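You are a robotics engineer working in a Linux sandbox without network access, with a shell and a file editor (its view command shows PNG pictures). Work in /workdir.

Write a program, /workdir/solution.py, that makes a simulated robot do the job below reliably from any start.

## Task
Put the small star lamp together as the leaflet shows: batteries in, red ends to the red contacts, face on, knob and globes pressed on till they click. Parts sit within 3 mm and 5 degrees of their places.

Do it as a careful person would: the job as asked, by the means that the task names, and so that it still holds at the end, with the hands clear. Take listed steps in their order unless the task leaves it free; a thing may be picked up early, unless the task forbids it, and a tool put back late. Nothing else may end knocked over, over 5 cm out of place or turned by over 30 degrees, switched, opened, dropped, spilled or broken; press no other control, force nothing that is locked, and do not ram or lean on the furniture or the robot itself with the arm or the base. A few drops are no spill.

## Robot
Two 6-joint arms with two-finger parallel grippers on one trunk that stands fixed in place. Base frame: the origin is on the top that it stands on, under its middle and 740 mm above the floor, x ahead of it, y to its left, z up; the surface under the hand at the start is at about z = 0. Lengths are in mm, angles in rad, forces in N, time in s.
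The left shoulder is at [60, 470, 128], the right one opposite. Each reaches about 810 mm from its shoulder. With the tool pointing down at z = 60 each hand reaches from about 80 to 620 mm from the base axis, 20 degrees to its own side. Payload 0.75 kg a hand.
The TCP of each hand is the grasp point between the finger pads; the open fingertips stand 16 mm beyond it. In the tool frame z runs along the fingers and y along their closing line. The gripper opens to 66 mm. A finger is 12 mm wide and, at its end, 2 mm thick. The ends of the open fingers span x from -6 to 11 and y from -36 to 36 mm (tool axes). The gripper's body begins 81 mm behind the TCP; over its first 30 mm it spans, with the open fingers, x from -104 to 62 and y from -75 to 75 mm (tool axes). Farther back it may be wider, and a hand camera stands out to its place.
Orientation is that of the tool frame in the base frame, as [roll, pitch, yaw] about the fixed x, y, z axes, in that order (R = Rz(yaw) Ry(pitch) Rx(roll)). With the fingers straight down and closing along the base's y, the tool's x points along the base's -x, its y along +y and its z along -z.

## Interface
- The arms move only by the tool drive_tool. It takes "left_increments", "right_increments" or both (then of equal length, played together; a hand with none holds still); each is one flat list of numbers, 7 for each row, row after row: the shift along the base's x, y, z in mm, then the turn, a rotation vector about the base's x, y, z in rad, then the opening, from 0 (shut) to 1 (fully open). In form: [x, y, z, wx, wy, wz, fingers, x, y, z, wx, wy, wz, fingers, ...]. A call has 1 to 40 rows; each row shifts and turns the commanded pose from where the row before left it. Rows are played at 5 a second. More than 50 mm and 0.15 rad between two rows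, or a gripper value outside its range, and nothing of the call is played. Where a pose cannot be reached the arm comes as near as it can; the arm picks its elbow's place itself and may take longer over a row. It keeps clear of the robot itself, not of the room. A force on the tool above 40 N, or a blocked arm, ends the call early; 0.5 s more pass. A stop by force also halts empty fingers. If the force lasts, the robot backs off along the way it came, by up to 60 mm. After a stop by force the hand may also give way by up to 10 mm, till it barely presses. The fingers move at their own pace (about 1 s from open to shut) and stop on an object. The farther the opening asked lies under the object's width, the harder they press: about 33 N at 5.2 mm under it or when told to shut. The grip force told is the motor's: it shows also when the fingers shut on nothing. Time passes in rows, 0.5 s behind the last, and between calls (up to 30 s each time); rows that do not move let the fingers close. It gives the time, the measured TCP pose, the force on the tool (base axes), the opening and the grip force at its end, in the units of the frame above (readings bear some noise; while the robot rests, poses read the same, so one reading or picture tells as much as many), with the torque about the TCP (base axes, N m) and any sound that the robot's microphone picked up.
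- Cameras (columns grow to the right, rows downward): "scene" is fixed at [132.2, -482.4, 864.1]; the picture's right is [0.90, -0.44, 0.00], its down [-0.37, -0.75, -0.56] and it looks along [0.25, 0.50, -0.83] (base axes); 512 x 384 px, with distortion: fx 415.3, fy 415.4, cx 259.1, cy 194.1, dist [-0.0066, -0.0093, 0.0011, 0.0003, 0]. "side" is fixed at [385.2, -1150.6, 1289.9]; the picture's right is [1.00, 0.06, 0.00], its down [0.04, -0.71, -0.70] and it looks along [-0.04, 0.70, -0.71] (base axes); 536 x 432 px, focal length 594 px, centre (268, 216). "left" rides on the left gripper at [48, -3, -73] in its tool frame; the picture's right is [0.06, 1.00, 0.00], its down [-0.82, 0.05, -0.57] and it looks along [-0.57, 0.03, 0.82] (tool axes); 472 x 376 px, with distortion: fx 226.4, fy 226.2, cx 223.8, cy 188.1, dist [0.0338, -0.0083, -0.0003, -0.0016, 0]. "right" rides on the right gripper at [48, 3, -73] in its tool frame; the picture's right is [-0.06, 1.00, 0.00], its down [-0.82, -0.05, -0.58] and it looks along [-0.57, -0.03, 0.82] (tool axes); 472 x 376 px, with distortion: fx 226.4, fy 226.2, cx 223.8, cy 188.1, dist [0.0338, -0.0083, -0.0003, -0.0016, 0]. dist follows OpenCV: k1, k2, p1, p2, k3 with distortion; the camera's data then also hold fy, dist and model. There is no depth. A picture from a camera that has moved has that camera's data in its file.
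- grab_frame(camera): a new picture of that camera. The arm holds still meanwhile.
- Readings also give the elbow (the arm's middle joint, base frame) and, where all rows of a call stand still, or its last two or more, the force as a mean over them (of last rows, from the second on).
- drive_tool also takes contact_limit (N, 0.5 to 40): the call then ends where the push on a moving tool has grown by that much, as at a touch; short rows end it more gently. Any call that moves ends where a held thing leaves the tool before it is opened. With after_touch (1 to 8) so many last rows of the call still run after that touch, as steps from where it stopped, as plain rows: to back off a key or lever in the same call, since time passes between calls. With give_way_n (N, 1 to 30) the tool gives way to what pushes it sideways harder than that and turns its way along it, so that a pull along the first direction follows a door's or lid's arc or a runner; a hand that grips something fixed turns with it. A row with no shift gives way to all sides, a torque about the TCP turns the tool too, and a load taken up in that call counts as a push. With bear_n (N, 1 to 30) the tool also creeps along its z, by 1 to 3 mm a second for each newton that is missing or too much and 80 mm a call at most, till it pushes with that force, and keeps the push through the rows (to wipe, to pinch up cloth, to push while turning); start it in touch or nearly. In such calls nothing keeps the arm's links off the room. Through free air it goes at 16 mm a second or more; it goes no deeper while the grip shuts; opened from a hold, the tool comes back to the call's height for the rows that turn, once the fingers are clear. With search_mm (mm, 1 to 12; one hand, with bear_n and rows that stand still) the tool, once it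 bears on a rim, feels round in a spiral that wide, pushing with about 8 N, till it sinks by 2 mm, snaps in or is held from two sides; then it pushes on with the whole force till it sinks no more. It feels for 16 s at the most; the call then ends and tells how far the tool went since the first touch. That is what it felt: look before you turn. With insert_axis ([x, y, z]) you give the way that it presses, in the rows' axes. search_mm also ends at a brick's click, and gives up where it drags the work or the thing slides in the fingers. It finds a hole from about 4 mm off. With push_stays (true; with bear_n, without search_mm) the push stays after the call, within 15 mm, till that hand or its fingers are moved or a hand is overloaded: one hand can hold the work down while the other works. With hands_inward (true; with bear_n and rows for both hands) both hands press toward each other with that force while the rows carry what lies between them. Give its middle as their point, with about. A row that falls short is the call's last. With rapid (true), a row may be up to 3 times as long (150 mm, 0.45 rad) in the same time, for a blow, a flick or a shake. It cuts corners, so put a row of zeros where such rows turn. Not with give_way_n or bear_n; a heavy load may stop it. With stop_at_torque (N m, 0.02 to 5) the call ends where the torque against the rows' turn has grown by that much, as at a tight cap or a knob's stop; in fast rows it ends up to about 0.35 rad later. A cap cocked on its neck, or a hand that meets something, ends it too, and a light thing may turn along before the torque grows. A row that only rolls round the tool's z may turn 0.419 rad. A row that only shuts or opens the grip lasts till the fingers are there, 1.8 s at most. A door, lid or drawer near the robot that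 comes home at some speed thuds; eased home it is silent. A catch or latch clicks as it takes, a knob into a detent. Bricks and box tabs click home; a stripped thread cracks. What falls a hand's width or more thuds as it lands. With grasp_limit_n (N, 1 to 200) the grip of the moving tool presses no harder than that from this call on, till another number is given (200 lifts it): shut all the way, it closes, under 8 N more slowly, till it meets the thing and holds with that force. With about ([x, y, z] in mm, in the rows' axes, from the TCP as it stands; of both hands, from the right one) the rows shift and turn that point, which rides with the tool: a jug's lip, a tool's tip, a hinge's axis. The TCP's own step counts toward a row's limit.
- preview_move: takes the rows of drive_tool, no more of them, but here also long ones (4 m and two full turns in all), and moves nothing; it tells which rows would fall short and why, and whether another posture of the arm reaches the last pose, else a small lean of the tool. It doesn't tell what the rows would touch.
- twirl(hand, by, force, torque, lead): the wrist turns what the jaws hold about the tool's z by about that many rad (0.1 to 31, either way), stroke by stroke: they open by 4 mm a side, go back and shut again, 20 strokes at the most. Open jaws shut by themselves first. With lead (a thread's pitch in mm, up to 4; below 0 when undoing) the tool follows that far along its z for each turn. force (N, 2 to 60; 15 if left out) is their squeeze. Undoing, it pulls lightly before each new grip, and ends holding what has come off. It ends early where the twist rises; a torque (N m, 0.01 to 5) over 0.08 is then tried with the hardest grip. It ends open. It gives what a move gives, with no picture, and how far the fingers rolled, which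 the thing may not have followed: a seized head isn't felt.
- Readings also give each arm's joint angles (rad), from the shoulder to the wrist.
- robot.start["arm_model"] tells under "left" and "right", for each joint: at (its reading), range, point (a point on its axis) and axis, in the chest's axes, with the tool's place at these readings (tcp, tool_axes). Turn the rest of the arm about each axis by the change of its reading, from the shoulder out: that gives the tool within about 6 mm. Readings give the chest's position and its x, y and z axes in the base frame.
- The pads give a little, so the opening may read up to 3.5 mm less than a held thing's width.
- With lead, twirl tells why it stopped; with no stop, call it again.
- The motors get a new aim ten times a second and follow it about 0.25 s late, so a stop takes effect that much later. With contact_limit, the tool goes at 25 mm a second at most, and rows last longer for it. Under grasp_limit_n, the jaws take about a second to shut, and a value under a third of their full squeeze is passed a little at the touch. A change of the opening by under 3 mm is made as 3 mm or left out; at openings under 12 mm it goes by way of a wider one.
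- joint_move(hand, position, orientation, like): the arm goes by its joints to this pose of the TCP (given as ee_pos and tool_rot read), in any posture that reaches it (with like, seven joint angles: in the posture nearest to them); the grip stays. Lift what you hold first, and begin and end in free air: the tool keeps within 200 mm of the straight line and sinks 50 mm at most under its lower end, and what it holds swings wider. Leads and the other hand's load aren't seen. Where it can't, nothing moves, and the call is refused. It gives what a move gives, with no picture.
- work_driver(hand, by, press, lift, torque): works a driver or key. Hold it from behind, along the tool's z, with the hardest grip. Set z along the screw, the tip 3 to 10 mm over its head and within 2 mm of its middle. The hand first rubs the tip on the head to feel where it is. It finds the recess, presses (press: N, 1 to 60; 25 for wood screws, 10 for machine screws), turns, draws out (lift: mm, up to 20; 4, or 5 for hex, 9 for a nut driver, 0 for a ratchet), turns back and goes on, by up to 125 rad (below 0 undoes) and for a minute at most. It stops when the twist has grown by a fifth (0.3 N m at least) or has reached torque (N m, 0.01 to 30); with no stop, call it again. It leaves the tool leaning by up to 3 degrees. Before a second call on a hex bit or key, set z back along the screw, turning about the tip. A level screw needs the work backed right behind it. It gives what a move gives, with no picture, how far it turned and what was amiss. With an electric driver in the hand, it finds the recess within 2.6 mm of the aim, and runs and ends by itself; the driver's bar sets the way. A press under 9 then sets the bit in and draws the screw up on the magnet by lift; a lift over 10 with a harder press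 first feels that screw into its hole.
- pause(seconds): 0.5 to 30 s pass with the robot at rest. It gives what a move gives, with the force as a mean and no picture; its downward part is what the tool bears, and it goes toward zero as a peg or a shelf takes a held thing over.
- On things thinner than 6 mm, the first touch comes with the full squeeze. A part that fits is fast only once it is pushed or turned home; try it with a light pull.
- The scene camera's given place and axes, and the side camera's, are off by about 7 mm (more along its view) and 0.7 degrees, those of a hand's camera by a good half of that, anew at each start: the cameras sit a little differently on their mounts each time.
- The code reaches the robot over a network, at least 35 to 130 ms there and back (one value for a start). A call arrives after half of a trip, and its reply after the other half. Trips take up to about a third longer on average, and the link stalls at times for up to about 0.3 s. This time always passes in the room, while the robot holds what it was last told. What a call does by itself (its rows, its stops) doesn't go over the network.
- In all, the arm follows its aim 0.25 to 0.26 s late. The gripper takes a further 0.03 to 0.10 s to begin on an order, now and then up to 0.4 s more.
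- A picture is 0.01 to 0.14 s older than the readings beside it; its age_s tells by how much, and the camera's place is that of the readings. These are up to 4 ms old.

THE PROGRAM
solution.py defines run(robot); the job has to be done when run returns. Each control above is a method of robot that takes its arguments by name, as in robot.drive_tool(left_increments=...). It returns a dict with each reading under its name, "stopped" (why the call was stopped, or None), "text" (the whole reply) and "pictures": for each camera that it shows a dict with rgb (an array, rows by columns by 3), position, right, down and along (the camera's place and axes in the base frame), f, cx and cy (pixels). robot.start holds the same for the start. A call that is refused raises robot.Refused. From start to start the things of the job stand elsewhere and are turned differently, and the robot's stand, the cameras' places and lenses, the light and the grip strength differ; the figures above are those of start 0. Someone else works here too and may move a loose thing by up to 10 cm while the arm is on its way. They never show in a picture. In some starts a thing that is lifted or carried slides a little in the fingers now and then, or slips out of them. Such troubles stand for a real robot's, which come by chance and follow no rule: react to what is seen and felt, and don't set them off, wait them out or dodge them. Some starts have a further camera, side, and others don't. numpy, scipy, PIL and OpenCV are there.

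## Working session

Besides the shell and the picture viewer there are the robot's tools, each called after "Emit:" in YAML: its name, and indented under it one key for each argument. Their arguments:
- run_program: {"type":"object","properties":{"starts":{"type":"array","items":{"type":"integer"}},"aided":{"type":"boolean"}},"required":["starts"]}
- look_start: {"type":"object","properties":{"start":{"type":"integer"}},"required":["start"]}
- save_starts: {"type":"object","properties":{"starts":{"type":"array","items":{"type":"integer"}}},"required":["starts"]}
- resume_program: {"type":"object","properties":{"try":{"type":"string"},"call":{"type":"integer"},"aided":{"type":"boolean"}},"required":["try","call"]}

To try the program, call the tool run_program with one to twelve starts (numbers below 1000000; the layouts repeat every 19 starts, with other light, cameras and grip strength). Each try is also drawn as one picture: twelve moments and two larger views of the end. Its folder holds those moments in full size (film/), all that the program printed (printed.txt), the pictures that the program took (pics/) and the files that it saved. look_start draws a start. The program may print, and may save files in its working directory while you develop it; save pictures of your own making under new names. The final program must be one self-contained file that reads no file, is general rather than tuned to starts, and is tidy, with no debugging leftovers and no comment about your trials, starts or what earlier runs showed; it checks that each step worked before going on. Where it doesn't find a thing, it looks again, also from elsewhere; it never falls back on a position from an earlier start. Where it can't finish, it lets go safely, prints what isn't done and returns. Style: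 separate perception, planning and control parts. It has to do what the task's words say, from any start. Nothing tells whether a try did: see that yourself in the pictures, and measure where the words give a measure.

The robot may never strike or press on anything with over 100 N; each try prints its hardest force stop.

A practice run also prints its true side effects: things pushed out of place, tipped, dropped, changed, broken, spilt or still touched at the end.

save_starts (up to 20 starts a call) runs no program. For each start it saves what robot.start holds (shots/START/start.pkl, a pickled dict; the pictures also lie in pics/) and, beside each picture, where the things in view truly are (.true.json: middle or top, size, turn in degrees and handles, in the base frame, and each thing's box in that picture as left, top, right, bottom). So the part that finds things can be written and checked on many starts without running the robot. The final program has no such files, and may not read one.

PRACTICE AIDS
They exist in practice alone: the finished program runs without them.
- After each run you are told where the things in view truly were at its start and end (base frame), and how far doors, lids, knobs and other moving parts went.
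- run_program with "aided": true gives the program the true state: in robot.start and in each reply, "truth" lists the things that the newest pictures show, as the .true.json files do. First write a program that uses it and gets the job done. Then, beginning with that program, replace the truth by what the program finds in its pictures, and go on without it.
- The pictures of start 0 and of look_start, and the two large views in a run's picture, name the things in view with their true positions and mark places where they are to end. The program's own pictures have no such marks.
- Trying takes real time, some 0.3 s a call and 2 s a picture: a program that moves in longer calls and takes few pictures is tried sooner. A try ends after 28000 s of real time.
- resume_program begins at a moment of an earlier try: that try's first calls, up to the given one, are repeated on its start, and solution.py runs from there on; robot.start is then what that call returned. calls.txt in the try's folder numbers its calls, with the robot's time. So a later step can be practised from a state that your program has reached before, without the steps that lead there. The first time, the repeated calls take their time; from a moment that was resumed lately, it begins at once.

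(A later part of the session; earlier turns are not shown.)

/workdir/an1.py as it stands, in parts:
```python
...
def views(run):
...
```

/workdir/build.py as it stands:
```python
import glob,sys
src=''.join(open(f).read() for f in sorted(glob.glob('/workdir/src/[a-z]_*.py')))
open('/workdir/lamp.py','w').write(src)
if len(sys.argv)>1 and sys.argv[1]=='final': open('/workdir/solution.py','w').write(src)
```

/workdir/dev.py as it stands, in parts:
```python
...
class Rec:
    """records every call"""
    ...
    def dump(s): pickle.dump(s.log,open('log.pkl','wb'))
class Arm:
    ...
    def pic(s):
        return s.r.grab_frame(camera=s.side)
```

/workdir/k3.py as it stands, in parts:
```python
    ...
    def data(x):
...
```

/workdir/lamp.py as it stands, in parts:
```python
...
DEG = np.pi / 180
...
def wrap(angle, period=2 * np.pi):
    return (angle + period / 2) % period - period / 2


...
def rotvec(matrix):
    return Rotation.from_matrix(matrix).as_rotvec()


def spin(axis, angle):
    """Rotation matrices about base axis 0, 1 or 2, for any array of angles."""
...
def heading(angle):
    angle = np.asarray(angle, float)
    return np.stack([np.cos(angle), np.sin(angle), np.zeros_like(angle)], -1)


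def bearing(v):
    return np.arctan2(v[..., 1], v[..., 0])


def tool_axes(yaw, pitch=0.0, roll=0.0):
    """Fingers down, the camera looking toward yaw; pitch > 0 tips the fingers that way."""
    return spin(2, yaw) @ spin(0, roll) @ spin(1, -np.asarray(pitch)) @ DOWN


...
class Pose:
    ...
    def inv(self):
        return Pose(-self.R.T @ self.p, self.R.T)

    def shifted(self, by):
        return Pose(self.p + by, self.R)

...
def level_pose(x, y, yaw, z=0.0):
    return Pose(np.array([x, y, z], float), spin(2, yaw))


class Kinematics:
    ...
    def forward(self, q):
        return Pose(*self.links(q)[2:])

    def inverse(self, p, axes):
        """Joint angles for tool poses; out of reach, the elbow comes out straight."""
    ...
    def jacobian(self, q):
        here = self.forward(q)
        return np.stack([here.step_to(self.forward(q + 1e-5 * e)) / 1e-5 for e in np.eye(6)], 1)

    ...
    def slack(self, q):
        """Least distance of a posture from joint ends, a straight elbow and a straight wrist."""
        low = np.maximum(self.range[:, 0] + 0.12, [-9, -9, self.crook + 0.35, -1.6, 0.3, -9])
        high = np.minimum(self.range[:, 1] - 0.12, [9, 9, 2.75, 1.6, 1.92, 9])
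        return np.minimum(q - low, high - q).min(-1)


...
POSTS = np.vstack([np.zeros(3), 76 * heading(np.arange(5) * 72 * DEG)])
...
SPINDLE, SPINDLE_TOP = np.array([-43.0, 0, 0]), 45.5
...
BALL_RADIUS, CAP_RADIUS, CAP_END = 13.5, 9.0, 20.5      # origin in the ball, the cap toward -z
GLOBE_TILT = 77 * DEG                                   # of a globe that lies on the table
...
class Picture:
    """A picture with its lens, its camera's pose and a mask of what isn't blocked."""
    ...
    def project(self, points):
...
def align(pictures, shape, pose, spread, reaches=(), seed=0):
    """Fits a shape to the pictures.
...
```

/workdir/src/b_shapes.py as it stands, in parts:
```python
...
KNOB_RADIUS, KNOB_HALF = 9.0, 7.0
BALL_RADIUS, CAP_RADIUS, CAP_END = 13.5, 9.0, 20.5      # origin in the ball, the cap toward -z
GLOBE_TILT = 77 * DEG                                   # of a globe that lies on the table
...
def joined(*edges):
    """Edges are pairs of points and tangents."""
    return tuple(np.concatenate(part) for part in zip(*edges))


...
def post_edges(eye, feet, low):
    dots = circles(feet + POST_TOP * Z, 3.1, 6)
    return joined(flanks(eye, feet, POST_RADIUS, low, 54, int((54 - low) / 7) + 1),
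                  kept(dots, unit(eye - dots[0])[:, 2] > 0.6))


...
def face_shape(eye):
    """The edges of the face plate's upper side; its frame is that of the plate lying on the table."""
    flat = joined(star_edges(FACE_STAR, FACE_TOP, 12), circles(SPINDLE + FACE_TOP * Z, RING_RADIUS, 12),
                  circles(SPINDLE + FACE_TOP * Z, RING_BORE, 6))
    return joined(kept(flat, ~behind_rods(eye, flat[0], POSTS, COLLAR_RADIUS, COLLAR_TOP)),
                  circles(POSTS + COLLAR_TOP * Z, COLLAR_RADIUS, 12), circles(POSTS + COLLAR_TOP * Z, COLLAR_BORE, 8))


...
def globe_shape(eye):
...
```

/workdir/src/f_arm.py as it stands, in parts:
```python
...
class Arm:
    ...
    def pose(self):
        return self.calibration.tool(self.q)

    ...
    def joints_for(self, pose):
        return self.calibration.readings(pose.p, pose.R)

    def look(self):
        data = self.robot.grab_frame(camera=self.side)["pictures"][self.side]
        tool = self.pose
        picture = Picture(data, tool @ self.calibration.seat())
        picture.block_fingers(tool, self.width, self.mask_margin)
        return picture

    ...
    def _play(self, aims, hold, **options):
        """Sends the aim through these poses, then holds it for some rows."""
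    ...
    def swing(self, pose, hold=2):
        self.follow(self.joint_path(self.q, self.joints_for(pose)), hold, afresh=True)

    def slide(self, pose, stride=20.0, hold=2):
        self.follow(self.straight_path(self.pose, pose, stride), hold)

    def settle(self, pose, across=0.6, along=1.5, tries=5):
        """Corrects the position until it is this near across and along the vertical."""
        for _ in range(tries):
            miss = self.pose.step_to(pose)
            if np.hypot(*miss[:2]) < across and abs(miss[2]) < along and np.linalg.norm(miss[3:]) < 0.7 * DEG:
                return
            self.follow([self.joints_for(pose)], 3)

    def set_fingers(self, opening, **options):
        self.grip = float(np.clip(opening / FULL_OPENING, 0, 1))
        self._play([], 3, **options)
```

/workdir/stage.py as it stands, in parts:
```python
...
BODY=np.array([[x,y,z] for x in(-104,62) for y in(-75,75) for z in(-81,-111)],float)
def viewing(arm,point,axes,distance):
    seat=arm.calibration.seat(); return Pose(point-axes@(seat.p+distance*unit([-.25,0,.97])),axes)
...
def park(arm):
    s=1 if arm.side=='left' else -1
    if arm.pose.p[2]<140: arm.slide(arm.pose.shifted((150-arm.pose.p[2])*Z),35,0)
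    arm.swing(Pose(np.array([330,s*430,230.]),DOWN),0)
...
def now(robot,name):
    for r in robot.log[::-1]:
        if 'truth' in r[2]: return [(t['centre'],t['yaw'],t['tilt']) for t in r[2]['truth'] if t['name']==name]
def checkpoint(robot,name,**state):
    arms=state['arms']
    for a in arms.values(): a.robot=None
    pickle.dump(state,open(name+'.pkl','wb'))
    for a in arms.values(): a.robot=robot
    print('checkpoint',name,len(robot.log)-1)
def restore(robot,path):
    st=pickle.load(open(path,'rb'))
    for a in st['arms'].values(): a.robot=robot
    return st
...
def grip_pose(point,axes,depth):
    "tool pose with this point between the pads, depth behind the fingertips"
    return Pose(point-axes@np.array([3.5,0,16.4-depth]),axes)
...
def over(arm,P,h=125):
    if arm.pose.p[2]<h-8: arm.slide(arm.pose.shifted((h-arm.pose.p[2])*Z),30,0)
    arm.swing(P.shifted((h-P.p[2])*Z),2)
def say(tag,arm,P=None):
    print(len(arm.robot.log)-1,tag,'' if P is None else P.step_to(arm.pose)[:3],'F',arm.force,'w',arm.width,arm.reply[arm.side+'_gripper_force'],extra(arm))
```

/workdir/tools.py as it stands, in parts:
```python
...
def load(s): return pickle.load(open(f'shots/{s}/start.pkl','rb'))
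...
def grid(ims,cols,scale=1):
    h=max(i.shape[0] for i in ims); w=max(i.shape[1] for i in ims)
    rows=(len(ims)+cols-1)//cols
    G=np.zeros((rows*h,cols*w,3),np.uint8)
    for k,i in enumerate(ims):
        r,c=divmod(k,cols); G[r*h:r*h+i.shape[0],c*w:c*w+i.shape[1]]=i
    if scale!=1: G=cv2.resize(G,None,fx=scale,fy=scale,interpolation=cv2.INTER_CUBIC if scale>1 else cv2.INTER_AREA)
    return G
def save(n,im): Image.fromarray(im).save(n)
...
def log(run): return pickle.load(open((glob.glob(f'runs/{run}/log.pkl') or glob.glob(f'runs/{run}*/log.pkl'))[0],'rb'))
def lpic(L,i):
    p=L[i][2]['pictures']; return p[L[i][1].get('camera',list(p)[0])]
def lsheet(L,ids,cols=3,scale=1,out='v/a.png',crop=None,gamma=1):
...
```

View /workdir/v/a.png

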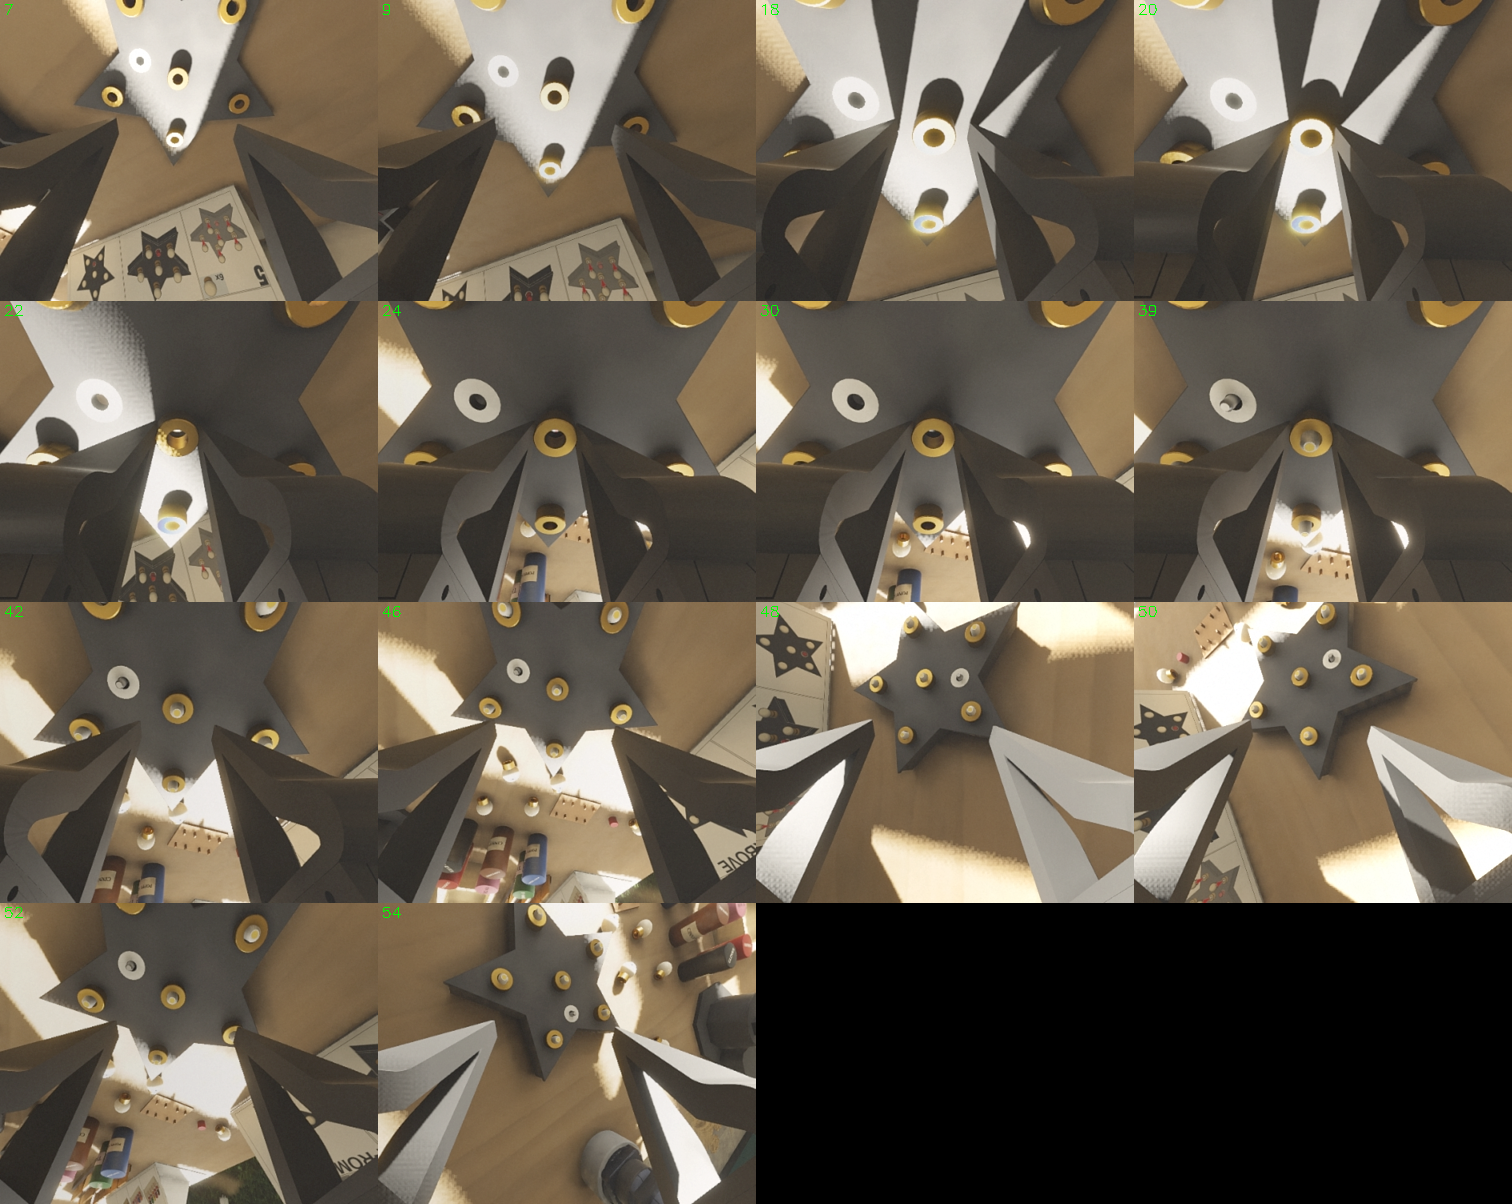

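View /workdir/runs/010_start0/film.png

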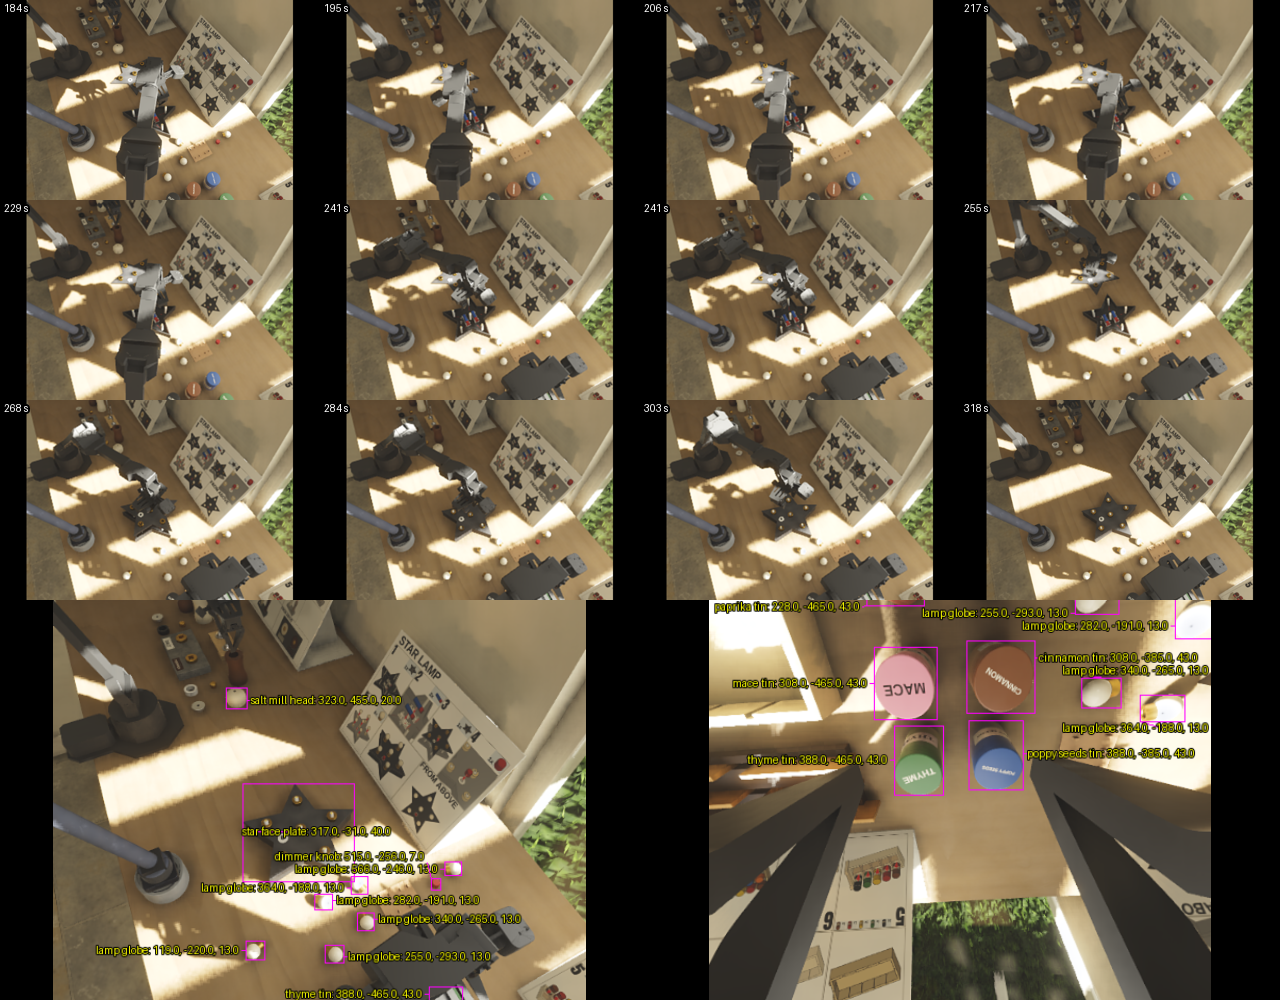

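```bash
cd /workdir && cat > solution.py <<'EOF'
import sys; sys.path.insert(0,'/workdir')
from stage import *
def run(robot):
    robot=Rec(robot)
    try: main(robot)
    finally: robot.dump()
def lamp_shape(eye):
    f=face_shape(eye-30*Z); return joined((f[0]+30*Z,f[1]),post_edges(eye,POSTS,51))
def main(robot):
    st=restore(robot,'/workdir/runs/010_start0/face.pkl'); arms,case,TH=st['arms'],st['case'],st['TH']
    a=arms['right']; tc=np.array([t for t in TH if t['name']=='star lamp case'][0]['centre'])*[1,1,0]-12*X; fix=case@level_pose(*tc[:2],0).inv()
    t=[t for t in TH if t['name']=='dimmer knob'][0]; k=fix@level_pose(*t['centre'][:2],0,7)
    yaw=0; G=grip_pose(k.p,tool_axes(yaw),3); over(a,G); p1=a.look(); a.slide(G.shifted(45*Z)); p2=a.look()
    f=align([p1,p2],knob_shape,k,[4,4,.7,1e-3,1e-3,1e-3],(12,6)); print('knob',f.pose.p-k.p,round(f.share,2)); k=f.pose
    G=grip_pose(k.p,tool_axes(yaw),3); a.set_fingers(36); a.slide(G.shifted(14*Z)); a.slide(G); a.settle(G,along=.7); say('at',a,G); a.look()
    a.set_fingers(0); say('shut',a,G); held=a.pose.inv()@k; a.look()
    a.slide(G.shifted(60*Z)); p=a.look(); f=align([p],knob_shape,a.pose@held,[2,2,1.5,.03,.03,1e-3],(10,5)); h2=a.pose.inv()@f.pose; print('held',held.p,h2.p,rotvec(held.R.T@h2.R)/DEG,round(f.share,2),a.width); held=h2
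    T=Pose(case(SPINDLE+(38.3+7)*Z)-tool_axes(yaw)@held.p,tool_axes(yaw)); over(a,T); p1=a.look(); a.slide(T.shifted(30*Z)); p2=a.look()
    f=align([p1,p2],lamp_shape,case,[2,2,.5,.002,.002,.01],(4,)); print('lamp',f.pose.p-case.p,round(f.share,2),f.count)
    T=T.shifted((f.pose(SPINDLE)-case(SPINDLE))*[1,1,0])
    a.slide(T.shifted(11*Z)); a.settle(T.shifted(11*Z)); say('hover',a,T); a.look()
    for dz in(8,6,4): a.slide(T.shifted(dz*Z)); say('down%d'%dz,a,T)
    q=a.q; J=a.kin.jacobian(q); base=a.kin.inverse(a.aim.p,a.aim.R)
    for F in (5,10,15,20,25,30):
        dq=J[:3].T@(-F*Z)/a.STIFFNESS
        a._play([a.kin.forward(base+dq)],3); say('F%d'%F,a,T)
        if 'heard' in a.reply['text']: break
    a.look(); a._play([a.kin.forward(base)],2); say('eased',a,T); a.set_fingers(36); a.slide(T.shifted(60*Z)); a.look(); print(now(robot,'dimmer knob'),now(robot,'star lamp case'))
    a.set_fingers(66); over(a,T,150); views=[]
    for t in [t for t in TH if t['name']=='lamp globe']:
        g=fix(t['centre'])
        for y,p,d in((0,0,210),(90,0,200),(-90,0,200)):
            P=viewing(a,g,tool_axes(y*DEG,p*DEG),d)
            if a.kin.slack(a.joints_for(P))>0 and np.hypot(*P(BODY)[:,:2].T).min()>90: a.swing(P); pic=a.look(); views.append((len(robot.log)-1,pic.pose,t))
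    park(a); checkpoint(robot,'knob',arms=arms,case=case,TH=TH,views=views,fix=fix)
EOF
```

```text
(no output)
```

Emit:
resume_program:
  try: "010_start0"
  call: 198
  aided: true

```text
start 0: the program ran to its end; ended at 442 s after 74 calls; force stops 0; side effects: none; picture: runs/011_start0/film.png
truly, at the start (base frame, mm): star face plate middle [348.0, 253.0, 10.0], turned -54.0 degrees; battery middle [199.0, -268.0, 7.0], turned -57.0 degrees; battery middle [467.0, -183.0, 7.0], turned -55.0 degrees; lamp globe middle [282.0, -191.0, 13.0], turned 32.0 degrees; lamp globe middle [340.0, -265.0, 13.0], turned 9.0 degrees; lamp globe middle [119.0, -220.0, 13.0], turned -68.0 degrees; lamp globe middle [566.0, -246.0, 13.0], turned 72.0 degrees; lamp globe middle [255.0, -293.0, 13.0], turned 26.0 degrees; lamp globe middle [364.0, -188.0, 13.0], turned -162.0 degrees; dimmer knob middle [515.0, -256.0, 7.0], turned -99.0 degrees; star lamp case middle [315.0, -30.0, 29.0], turned -90.0 degrees; cinnamon tin middle [308.0, -385.0, 43.0], turned -124.0 degrees; cloves tin middle [228.0, -385.0, 43.0], turned -56.0 degrees; battery card middle [426.0, -255.0, 6.0], turned -90.0 degrees; poppy seeds tin middle [388.0, -385.0, 43.0], turned -107.0 degrees; leaflet middle [631.0, 20.0, 133.0], turned -90.0 degrees
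truly, at the end (base frame, mm): star face plate middle [316.0, -33.0, 40.0], turned -89.0 degrees; battery middle [281.0, -33.0, 17.0], turned -90.0 degrees; battery middle [323.0, -32.0, 17.0], turned -90.0 degrees; lamp globe middle [282.0, -191.0, 13.0], turned 32.0 degrees; lamp globe middle [340.0, -265.0, 13.0], turned 9.0 degrees; lamp globe middle [119.0, -220.0, 13.0], turned -68.0 degrees; lamp globe middle [566.0, -246.0, 13.0], turned 72.0 degrees; lamp globe middle [255.0, -293.0, 13.0], turned 26.0 degrees; lamp globe middle [364.0, -188.0, 13.0], turned -162.0 degrees; dimmer knob middle [260.0, -33.0, 45.0], turned -102.0 degrees; mace tin middle [308.0, -465.0, 43.0], turned -90.0 degrees; cinnamon tin middle [308.0, -385.0, 43.0], turned -124.0 degrees; thyme tin middle [388.0, -465.0, 43.0], turned -73.0 degrees; poppy seeds tin middle [388.0, -385.0, 43.0], turned -107.0 degrees; paprika tin middle [228.0, -465.0, 43.0], turned -107.0 degrees; cloves tin middle [228.0, -385.0, 43.0], turned -56.0 degrees
knob [-0.4  1.2 -0.3] 0.6
12 at [-0.7  0.  -0.4] F [-7.1 -2.7  0.3] w 35.6 0.0 []
14 shut [-0.3 -0.3 -0.3] F [-6.4 -2.4  0.5] w 16.8 33.2 []
held [ 3.1  0.4 13.1] [ 2.1 -0.  14.6] [ 0.  -0.6 -0. ] 0.75 16.8
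lamp [ 0.4 -0.2 -0.5] 0.62 385
28 hover [ 0.9 -1.  11. ] F [0.3 1.2 1.8] w 16.8 32.7 []
30 down8 [0.2 0.1 7.8] F [-3.5 -6.4 -0.4] w 16.8 32.8 []
31 down6 [0.3 0.1 6.4] F [ 3.3  7.1 -0.6] w 16.8 33.2 []
32 down4 [-0.2 -0.3  4.5] F [0.6 3.  2.4] w 16.8 33.2 []
33 F5 [-0.5 -1.4 -0.5] F [0.3 1.4 2.8] w 16.8 33.0 []
34 F10 [-0.5 -1.5 -0.7] F [0.6 1.3 9.6] w 16.8 32.7 []
35 F15 [-0.4 -1.3 -1.5] F [ 0.5  1.4 13. ] w 16.8 33.2 ['heard: snap']
37 eased [-0.6 -1.4 -1.5] F [-0.1  1.8  0. ] w 16.8 33.3 []
[([260.0, -33.0, 45.0], -102.0, 0)] [([315.0, -32.0, 29.0], -89.0, 0)]
checkpoint knob 74
```

```bash
cd /workdir && cat > an20.py <<'EOF'
from stage import *
from tools import *
L=log('011_start0'); st=pickle.load(open('runs/011_start0/knob.pkl','rb'))
ims=[]
for i,pose,t in st['views']:
    p=Picture(lpic(L,i),pose); u,v=p.project(st['fix'](t['centre'])).round().astype(int)
    a=cv2.resize(lpic(L,i)['rgb'][v-35:v+35,u-35:u+35],None,fx=3.5,fy=3.5,interpolation=cv2.INTER_CUBIC)
    d=p.project(st['fix'](np.array(t['centre'])+20*heading(t['yaw']*DEG)))-[u-35,v-35]
    cv2.circle(a,tuple((d*3.5).astype(int)),3,(0,255,0),1); cv2.putText(a,str(i),(3,14),0,.5,(0,255,0)); ims.append(a)
save('v/a.png',grid(ims,6))
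ids=[i for i,r in enumerate(L) if r[0]=='grab_frame'][:10]; lsheet(L,ids,5,.7,out='v/b.png')
EOF
python3 an20.py
```

```text
(no output)
```

View /workdir/v/a.png

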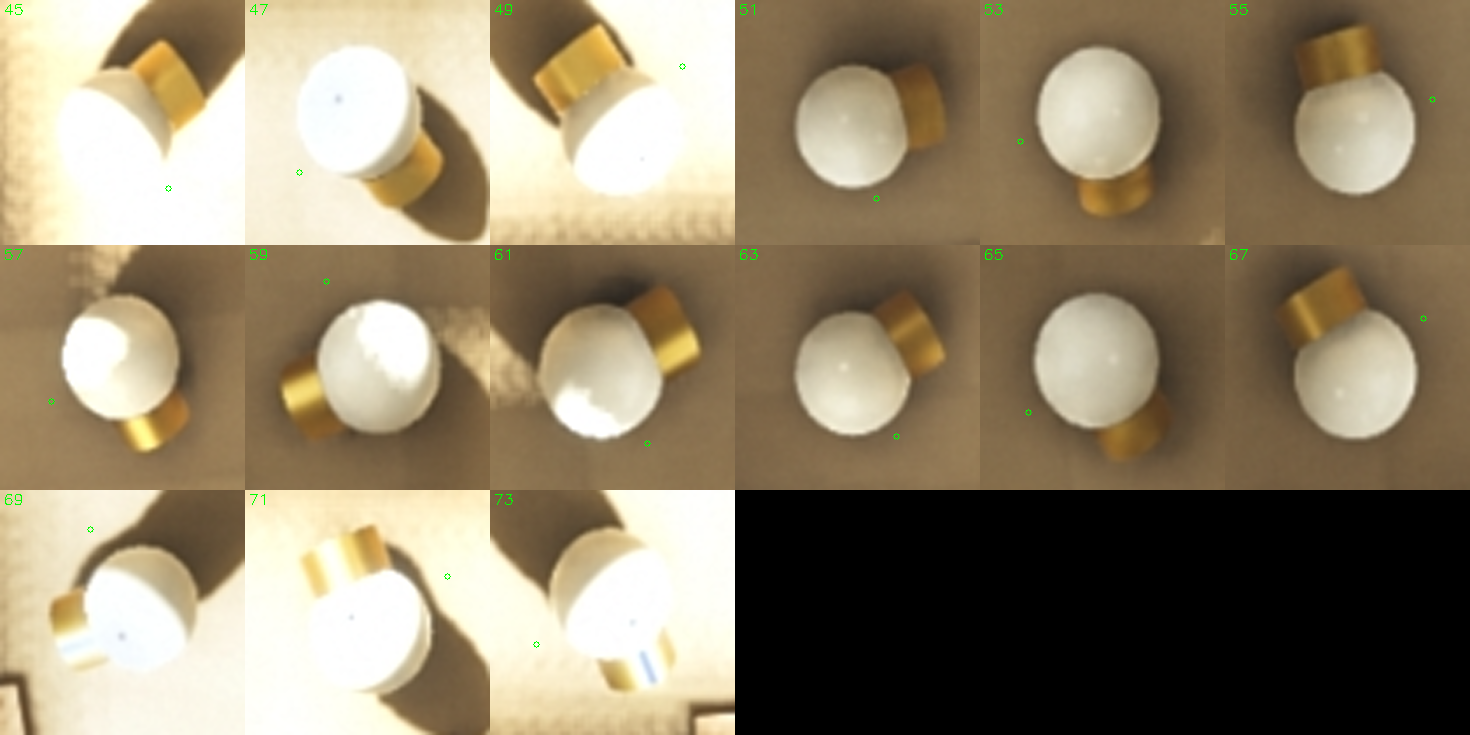

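View /workdir/v/b.png

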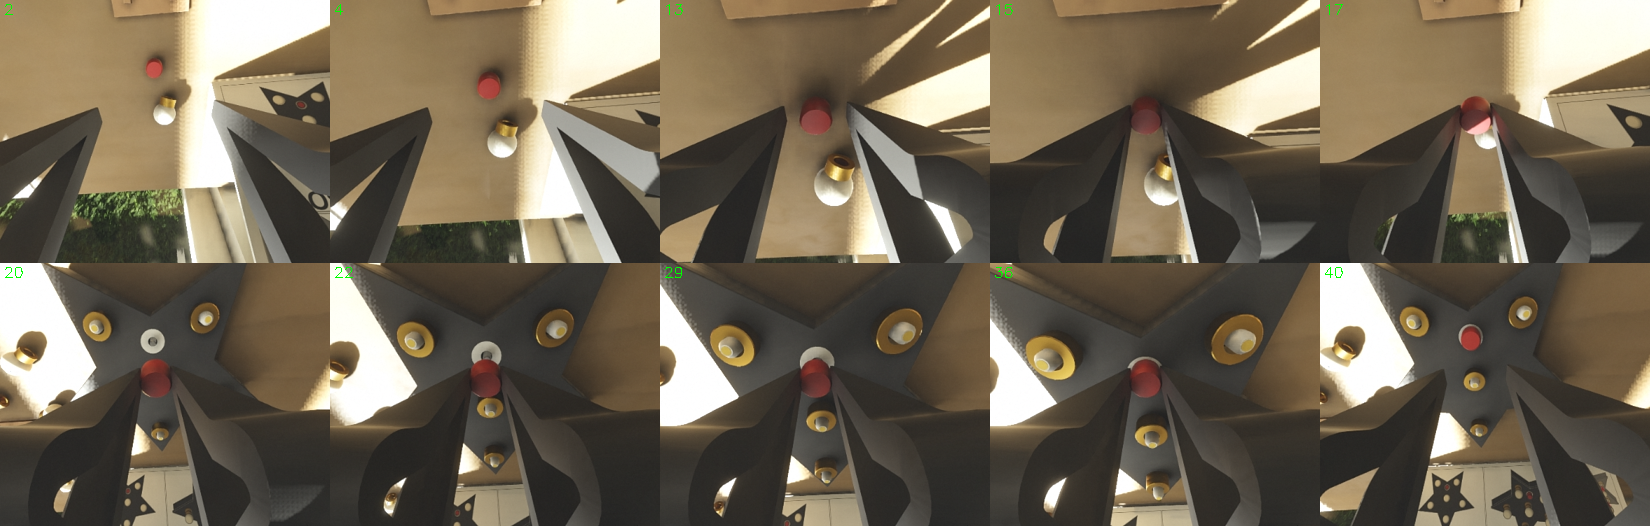

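```bash
cd /workdir && cat > an21.py <<'EOF'
from stage import *
from tools import *
import time
L=log('011_start0'); st=pickle.load(open('runs/011_start0/knob.pkl','rb'))
def lying(p,cap): return Pose(np.array([p[0],p[1],BALL_RADIUS]),spin(2,cap)@spin(1,-GLOBE_TILT))
ims=[]
for key,g in itertools.groupby(st['views'],lambda v:tuple(v[2]['centre'])):
    g=list(g); t=g[0][2]; pics=[Picture(lpic(L,i),pose) for i,pose,_ in g]; c=st['fix'](t['centre'])
    t0=time.time()
    b=align(pics,ball_shape,level_pose(*c[:2],0,13.5),[4,4,.5,1e-3,1e-3,1e-3],(10,5))
    cap=t['yaw']*DEG+np.pi/2
    P=lying(b.pose.p,cap)
    f=align(pics,globe_shape,P,[1,1,1,.15,.05,1e-3],(5,))
    ax=-f.pose.R[:,2]
    print(key,'ball',b.pose.p-(c-3.4*heading(cap)),round(b.share,2),'globe',f.pose.p-b.pose.p,round(wrap(bearing(ax)-cap)/DEG,1),round(np.arccos(-ax[2])/DEG,1),round(f.share,2),round(time.time()-t0,2))
    for p in pics:
        u,v=p.project(f.pose.p).round().astype(int)
        a=cv2.resize(p.data['rgb'][v-35:v+35,u-35:u+35],None,fx=3.5,fy=3.5,interpolation=cv2.INTER_CUBIC)
        for d in (p.project(f.pose(globe_shape(f.pose.inv()(p.pose.p))[0]))-[u-35,v-35]+.5)*3.5-.5: cv2.circle(a,tuple(d.round().astype(int)),1,(255,0,0),-1)
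        ims.append(a)
save('v/a.png',grid(ims,6))
EOF
python3 an21.py
```

```text
(282.0, -191.0, 13.0) ball [-0.2  0.1  0.8] 0.48 globe [-0.3  0.7 -0. ] -0.4 76.3 0.56 0.04
(340.0, -265.0, 13.0) ball [0.6 1.1 0.8] 0.63 globe [-0.2  0.3  0.6] -1.0 75.3 0.85 0.04
(119.0, -220.0, 13.0) ball [0.5 1.  0.9] 0.62 globe [ 0.1 -0.   0.8] 0.7 77.4 0.8 0.04
(255.0, -293.0, 13.0) ball [-0.   1.   0.8] 0.67 globe [-0.2  0.3  0.3] 0.9 75.7 0.8 0.04
(364.0, -188.0, 13.0) ball [-0.2  1.1  0.6] 0.49 globe [ 0.1 -0.4  0.5] 2.7 75.6 0.59 0.04
```

View /workdir/v/a.png

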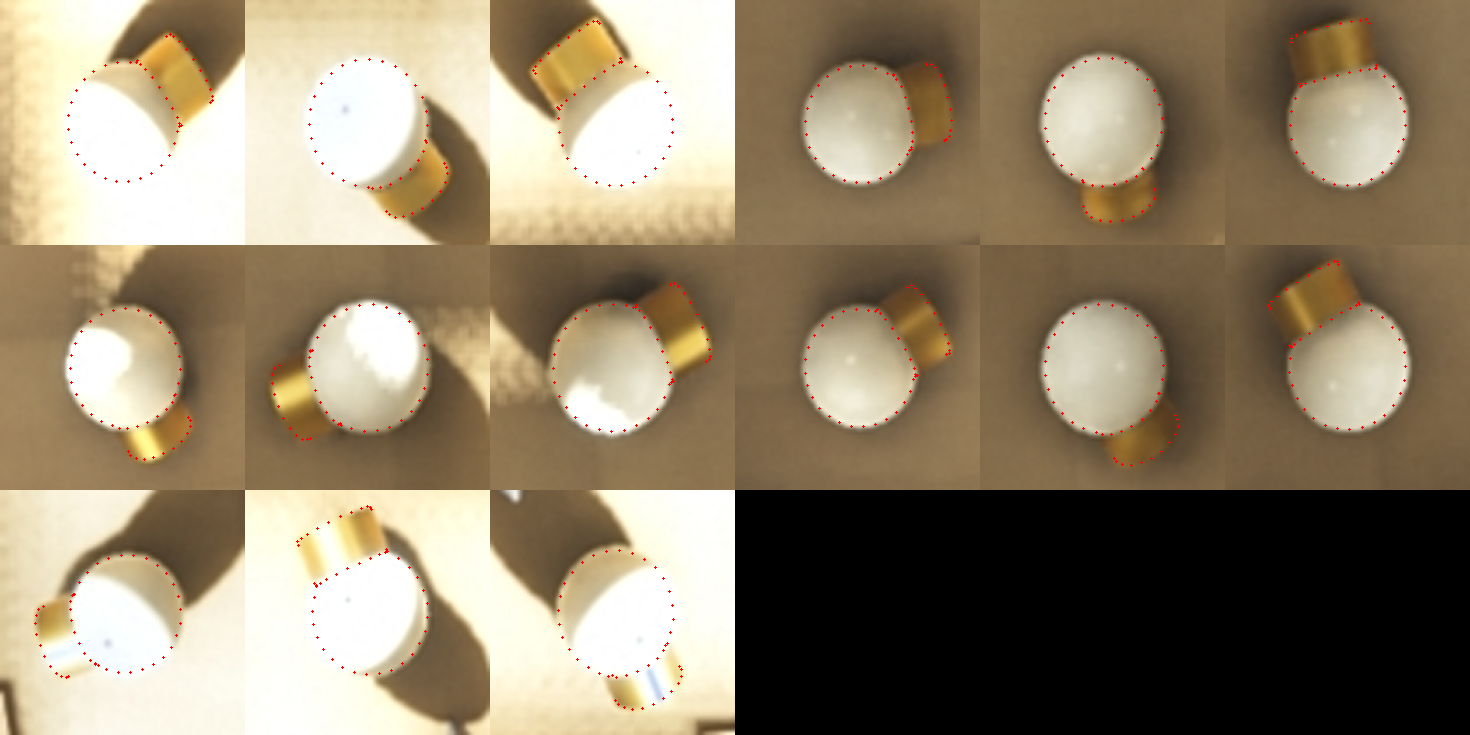

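```bash
cd /workdir && sed -i 's/BALL_RADIUS, CAP_RADIUS, CAP_END = 13.5, 9.0, 20.5 /BALL_RADIUS, CAP_RADIUS, CAP_END = 13.9, 9.0, 20.2 /' src/b_shapes.py && python3 build.py && sed -i 's/0,13.5)/0,13.8)/' an21.py && python3 an21.py && cat > solution.py <<'EOF'
import sys; sys.path.insert(0,'/workdir')
from stage import *
def run(robot):
    robot=Rec(robot)
    try: main(robot)
    finally: robot.dump()
def lamp_shape(eye):
    f=face_shape(eye-30*Z); return joined((f[0]+30*Z,f[1]),post_edges(eye,POSTS,51))
def lying(p,cap): return Pose(np.array([p[0],p[1],13.8]),spin(2,cap)@spin(1,-GLOBE_TILT))
def main(robot):
    st=restore(robot,'/workdir/runs/011_start0/knob.pkl'); arms,case,TH,fix=st['arms'],st['case'],st['TH'],st['fix']
    a=arms['right']; gl=[t for t in TH if t['name']=='lamp globe']
    for t,post in zip([t for t in gl if t['centre'][0] in(282,364)],(4,0)):
        cap=t['yaw']*DEG+np.pi/2; g=lying(fix(t['centre'])-3.4*heading(cap),cap)
        A,B=-27*DEG,48*DEG
        G=grip_pose(g.p,tool_axes(cap+np.pi,A),6); print('slack',a.kin.slack(a.joints_for(G)))
        if a.kin.slack(a.joints_for(G))<0:
            A,B=-12*DEG,52*DEG; G=grip_pose(g.p,tool_axes(cap+np.pi,A),6); print('slack',a.kin.slack(a.joints_for(G)))
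        back=-G.R[:,2]; a.swing(G.shifted(120*back)); p1=a.look(); a.slide(G.shifted(45*back)); p2=a.look()
        f=align([p1,p2],globe_shape,g,[3,3,3,.15,.03,1e-3],(8,5)); print('globe',f.pose.p-g.p,round(f.share,2)); g=lying(f.pose.p,bearing(-f.pose.R[:,2]))
        G=grip_pose(g.p,tool_axes(bearing(g.R[:,2]),A),6); a.set_fingers(44); a.slide(G.shifted(14*back)); a.slide(G); a.settle(G,along=.7); say('at',a,G); a.look()
        a.set_fingers(0,grasp_limit_n=15); say('shut',a,G); held=a.pose.inv()@g; a.look()
        a.slide(G.shifted(90*Z)); p=a.look(); f=align([p],globe_shape,a.pose@held,[2,2,2,.1,.1,1e-3],(10,5)); h2=a.pose.inv()@f.pose; print('held',held.p,h2.p,rotvec(held.R.T@h2.R)/DEG,round(f.share,2),a.width); held=h2
        spot=np.array([200,-140,20.7]); R=tool_axes(75*DEG,B); T=Pose(spot-R@held.p,R); print('tilt',np.arccos((T@held).R[2,2])/DEG,a.kin.slack(a.joints_for(T)))
        a.swing(T.shifted(110*Z)); a.look(); a.slide(T.shifted(12*Z)); a.slide(T.shifted(1.5*Z)); a.settle(T.shifted(1*Z),3,.7); say('set',a,T); a.look()
        a.set_fingers(44); say('open',a,T); a.look(); a.slide(T.shifted(-45*R[:,2])); a.look(); print(now(robot,'lamp globe')); a.slide(a.pose.shifted(70*Z))
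        u=level_pose(*spot[:2],0,CAP_END); yaw=60*DEG; G=grip_pose(u.p,tool_axes(yaw),6); over(a,G); p1=a.look(); a.slide(G.shifted(40*Z)); p2=a.look()
        f=align([p1,p2],globe_shape,u,[4,4,.5,1e-3,1e-3,1e-3],(14,8,5)); print('upright',f.pose.p-u.p,round(f.share,2)); u=f.pose
        G=grip_pose(u.p,tool_axes(yaw),6); a.slide(G.shifted(14*Z)); a.slide(G); a.settle(G,along=.7); say('at',a,G); a.look()
        a.set_fingers(0,grasp_limit_n=200); say('shut',a,G); held=a.pose.inv()@u; a.look()
        a.slide(G.shifted(90*Z)); p=a.look(); f=align([p],globe_shape,a.pose@held,[2,2,1,.1,.1,1e-3],(10,5)); h2=a.pose.inv()@f.pose; print('held',held.p,h2.p,rotvec(held.R.T@h2.R)/DEG,round(f.share,2),a.width); held=h2
        seat=POSTS[post]+(50.2+CAP_END)*Z
        T=Pose(case(seat)-tool_axes(yaw)@held.p,tool_axes(yaw)); over(a,T,150); p1=a.look(); a.slide(T.shifted(35*Z)); p2=a.look()
        f=align([p1,p2],lamp_shape,case,[3,3,.3,.002,.002,.02],(8,4)); print('lamp',f.pose.p-case.p,round(f.share,2),f.count)
        case=level_pose(*f.pose.p[:2],f.pose.yaw); T=Pose(case(seat)-tool_axes(yaw)@held.p,tool_axes(yaw))
        a.slide(T.shifted(13*Z)); a.settle(T.shifted(12*Z)); say('hover',a,T); a.look()
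        for dz in(9,7,5,3): a.slide(T.shifted(dz*Z)); say('down%d'%dz,a,T)
        q=a.q; J=a.kin.jacobian(q); base=a.kin.inverse(a.aim.p,a.aim.R)
        for F in (5,10,15,20,25,30):
            dq=J[:3].T@(-F*Z)/a.STIFFNESS
            a._play([a.kin.forward(base+dq)],3); say('F%d'%F,a,T)
            if 'heard' in a.reply['text']: break
        a.look(); a._play([a.kin.forward(base)],2); say('eased',a,T); a.set_fingers(44); a.slide(T.shifted(60*Z)); a.look(); print(now(robot,'lamp globe')[:3],now(robot,'star lamp case'))
        a.set_fingers(66); over(a,T,150)
    park(a); checkpoint(robot,'globe',arms=arms,case=case,TH=TH,fix=fix)
EOF
```

```text
(282.0, -191.0, 13.0) ball [0.1 0.5 1.1] 0.63 globe [-0.3  0.4  0.3] 0.8 76.4 0.58 0.07
(340.0, -265.0, 13.0) ball [0.5 1.4 0.8] 0.88 globe [ 0.  0. -0.] 0.1 78.1 0.95 0.04
(119.0, -220.0, 13.0) ball [0.7 0.9 1.1] 0.92 globe [-0.  -0.   0.3] 1.7 78.9 0.88 0.06
(255.0, -293.0, 13.0) ball [-0.1  1.3  0.6] 0.89 globe [-0.   0.  -0.2] 1.6 77.1 0.88 0.04
(364.0, -188.0, 13.0) ball [0.3 1.  0.9] 0.6 globe [ 0.1 -0.2  0. ] 1.1 76.5 0.69 0.05
```

Emit:
resume_program:
  try: "011_start0"
  call: 272
  aided: true

```text
start 0: the program ran to its end; ended at 594 s after 132 calls; force stops 0; side effects: none; picture: runs/012_start0/film.png
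truly, at the start (base frame, mm): star face plate middle [348.0, 253.0, 10.0], turned -54.0 degrees; battery middle [199.0, -268.0, 7.0], turned -57.0 degrees; battery middle [467.0, -183.0, 7.0], turned -55.0 degrees; lamp globe middle [282.0, -191.0, 13.0], turned 32.0 degrees; lamp globe middle [340.0, -265.0, 13.0], turned 9.0 degrees; lamp globe middle [119.0, -220.0, 13.0], turned -68.0 degrees; lamp globe middle [566.0, -246.0, 13.0], turned 72.0 degrees; lamp globe middle [255.0, -293.0, 13.0], turned 26.0 degrees; lamp globe middle [364.0, -188.0, 13.0], turned -162.0 degrees; dimmer knob middle [515.0, -256.0, 7.0], turned -99.0 degrees; star lamp case middle [315.0, -30.0, 29.0], turned -90.0 degrees; cinnamon tin middle [308.0, -385.0, 43.0], turned -124.0 degrees; cloves tin middle [228.0, -385.0, 43.0], turned -56.0 degrees; battery card middle [426.0, -255.0, 6.0], turned -90.0 degrees; poppy seeds tin middle [388.0, -385.0, 43.0], turned -107.0 degrees; leaflet middle [631.0, 20.0, 133.0], turned -90.0 degrees
truly, at the end (base frame, mm): star face plate middle [315.0, -36.0, 40.0], turned -88.0 degrees; lamp globe middle [242.0, -82.0, 68.0], turned 165.0 degrees; lamp globe middle [340.0, -265.0, 13.0], turned 9.0 degrees; lamp globe middle [119.0, -220.0, 13.0], turned -68.0 degrees; lamp globe middle [566.0, -246.0, 13.0], turned 72.0 degrees; lamp globe middle [255.0, -293.0, 13.0], turned 26.0 degrees; lamp globe middle [302.0, -36.0, 68.0], turned 163.0 degrees; dimmer knob middle [259.0, -37.0, 45.0], turned -101.0 degrees; mace tin middle [308.0, -465.0, 43.0], turned -90.0 degrees; cinnamon tin middle [308.0, -385.0, 43.0], turned -124.0 degrees; thyme tin middle [388.0, -465.0, 43.0], turned -73.0 degrees; poppy seeds tin middle [388.0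, -385.0, 43.0], turned -107.0 degrees; paprika tin middle [228.0, -465.0, 43.0], turned -107.0 degrees; cloves tin middle [228.0, -385.0, 43.0], turned -56.0 degrees; salt mill head middle [323.0, 455.0, 20.0], turned 90.0 degrees; pepper mill barrel middle [358.0, 540.0, 46.0], turned 90.0 degrees
.6  1.3 -0. ] 0.78 25.8
lamp [ 0.4 -1.6 -0.5] 0.68 355
48 hover [ 0.5  0.1 11.3] F [-0.   0.8  1.6] w 25.8 33.1 []
50 down9 [ 0.3 -0.1  9.9] F [0.1 1.  2. ] w 25.8 33.1 []
51 down7 [-1.1 -0.3  6.1] F [0.2 0.8 1.7] w 25.8 32.4 []
52 down5 [-0.1  0.7  5.3] F [-3.5 -5.5  0.2] w 25.8 33.2 []
53 down3 [-0.5  0.7  4.7] F [2.6 6.3 0.5] w 25.8 32.6 []
54 F5 [-0.9  0.3  3.4] F [1.  4.  0.1] w 25.8 32.6 []
55 F10 [-1.1 -0.3  1.9] F [2.1 4.3 1.3] w 25.8 32.7 []
56 F15 [-1.4 -0.6  1.3] F [1.5 3.6 6.3] w 25.8 33.3 []
57 F20 [-1.2 -0.7  1.2] F [ 1.9  4.6 12.2] w 25.8 33.2 []
58 F25 [-1.2 -0.8  1.1] F [ 2.2  4.8 15.3] w 25.8 33.0 []
59 F30 [-1.  -0.6  0.3] F [ 2.9  6.5 20. ] w 25.8 32.9 ['heard: snap']
61 eased [-0.6 -2.5  0.2] F [ 1.9  5.5 -3. ] w 25.8 32.5 []
[([242.0, -81.0, 68.0], 165.0, 0), ([340.0, -265.0, 13.0], 9.0, 77), ([119.0, -220.0, 13.0], -68.0, 77)] [([314.0, -34.0, 29.0], -88.0, 0)]
slack 0.5236104981774417
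globe [0.4 1.1 1. ] 0.62
78 at [-0.1  0.4  0.7] F [ 3.6  4.7 -1.9] w 43.8 0.0 []
80 shut [0.3 0.7 0.9] F [ 3.6  4.5 -0.8] w 26.6 12.4 []
held [ 3.6  0.5 11.4] [ 4.2 -0.1 10.9] [-0.4 -3.3 -0. ] 0.7 26.6
tilt 5.523652440864485 -1.0120253581970373
89 set [0.2 0.5 0.7] F [-1.9 -3.   2.2] w 26.6 13.2 []
91 open [ 0.3  0.6 -0. ] F [-2.4 -3.1  1.4] w 43.6 0.0 []
[([242.0, -81.0, 68.0], 165.0, 0), ([340.0, -265.0, 13.0], 9.0, 77), ([119.0, -220.0, 13.0], -68.0, 77), ([566.0, -246.0, 13.0], 72.0, 77), ([255.0, -293.0, 13.0], 26.0, 77), ([194.0, -142.0, 17.0], 164.0, 0)]
upright [0.4 0.5 0. ] 0.41
102 at [ 0.  -0.4  0.1] F [ 0.1  0.9 -2.9] w 43.6 0.1 []
104 shut [ 0.1 -0.6  0.6] F [-0.1 -0.  -0.9] w 25.8 33.2 []
held [ 3.   0.4 11. ] [ 2.9  0.1 10.6] [-2.7  0.9  0. ] 0.78 25.8
lamp [-0.7 -2.4 -0.2] 0.62 371
115 hover [ 0.5 -0.3 11.3] F [ 0.9  2.2 -2.2] w 25.8 33.2 []
117 down9 [ 1.4  1.  11.6] F [ 1.4  4.2 -1.2] w 25.8 33.1 []
118 down7 [1.5 1.  7.3] F [0.7 1.2 1.8] w 25.8 32.7 []
119 down5 [-0.8 -0.1  3.8] F [-0.3  0.   1.6] w 25.8 33.3 []
120 down3 [-0.3  0.4  3.7] F [-2.3 -3.3  0. ] w 25.8 32.8 []
121 F5 [-0.8  0.4  1.3] F [-1.1 -1.7  2.4] w 25.8 32.9 []
122 F10 [-0.7  0.6  1.2] F [-2.1 -3.6  7.7] w 25.8 33.5 []
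123 F15 [-0.7  0.5  1.1] F [-1.2 -2.9 12.2] w 25.8 33.6 []
124 F20 [-0.6  0.5  0.1] F [-0.2 -0.1 17.4] w 25.8 33.1 ['heard: snap']
126 eased [-1.   0.1 -0.1] F [-4.2 -7.  -4. ] w 25.8 33.0 []
[([242.0, -82.0, 68.0], 165.0, 0), ([340.0, -265.0, 13.0], 9.0, 77), ([119.0, -220.0, 13.0], -68.0, 77)] [([314.0, -35.0, 29.0], -88.0, 0)]
checkpoint globe 132
```

```bash
cd /workdir && head -12 runs/012_start0/printed.txt && python3 -c "
from tools import *
L=log('012_start0'); ids=[i for i,r in enumerate(L) if r[0]=='grab_frame']; print(ids)
lsheet(L,ids[:18],6,0.6,gamma=1)
"
```

```text
slack 0.6282500873275807
globe [0.1 0.8 0.8] 0.49
9 at [-0.3 -0.   0.1] F [ 3.8  3.6 -1.9] w 43.8 0.1 []
11 shut [-0.5 -0.9  0.8] F [ 2.6  2.5 -1. ] w 26.6 12.9 []
held [ 3.6  0.9 11.3] [ 3.6  0.2 10.3] [-1.4 -4.4  0. ] 0.79 26.6
tilt 6.544490239338247 -1.015519380473167
19 set [ 0.6 -0.1  1.2] F [0.3 0.6 1.8] w 26.6 12.6 []
21 open [-0.5 -0.4  0.5] F [-0.4  0.6  1.2] w 43.6 0.0 []
[([194.0, -143.0, 17.0], 165.0, 0), ([340.0, -265.0, 13.0], 9.0, 77), ([119.0, -220.0, 13.0], -68.0, 77), ([566.0, -246.0, 13.0], 72.0, 77), ([255.0, -293.0, 13.0], 26.0, 77), ([364.0, -188.0, 13.0], -162.0, 77)]
upright [-0.3  0.2  0. ] 0.39
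36 at [-0.3 -1.  -0.4] F [-1.3 -4.3 -0.1] w 43.6 0.0 []
38 shut [ 0.1 -0.3 -0.5] F [-0.8 -2.9  0. ] w 25.8 32.7 []
[2, 4, 10, 12, 14, 16, 20, 22, 24, 27, 29, 37, 39, 41, 44, 46, 49, 60, 64, 68, 70, 79, 81, 83, 85, 90, 92, 94, 97, 99, 103, 105, 107, 110, 112, 116, 125, 129]
```

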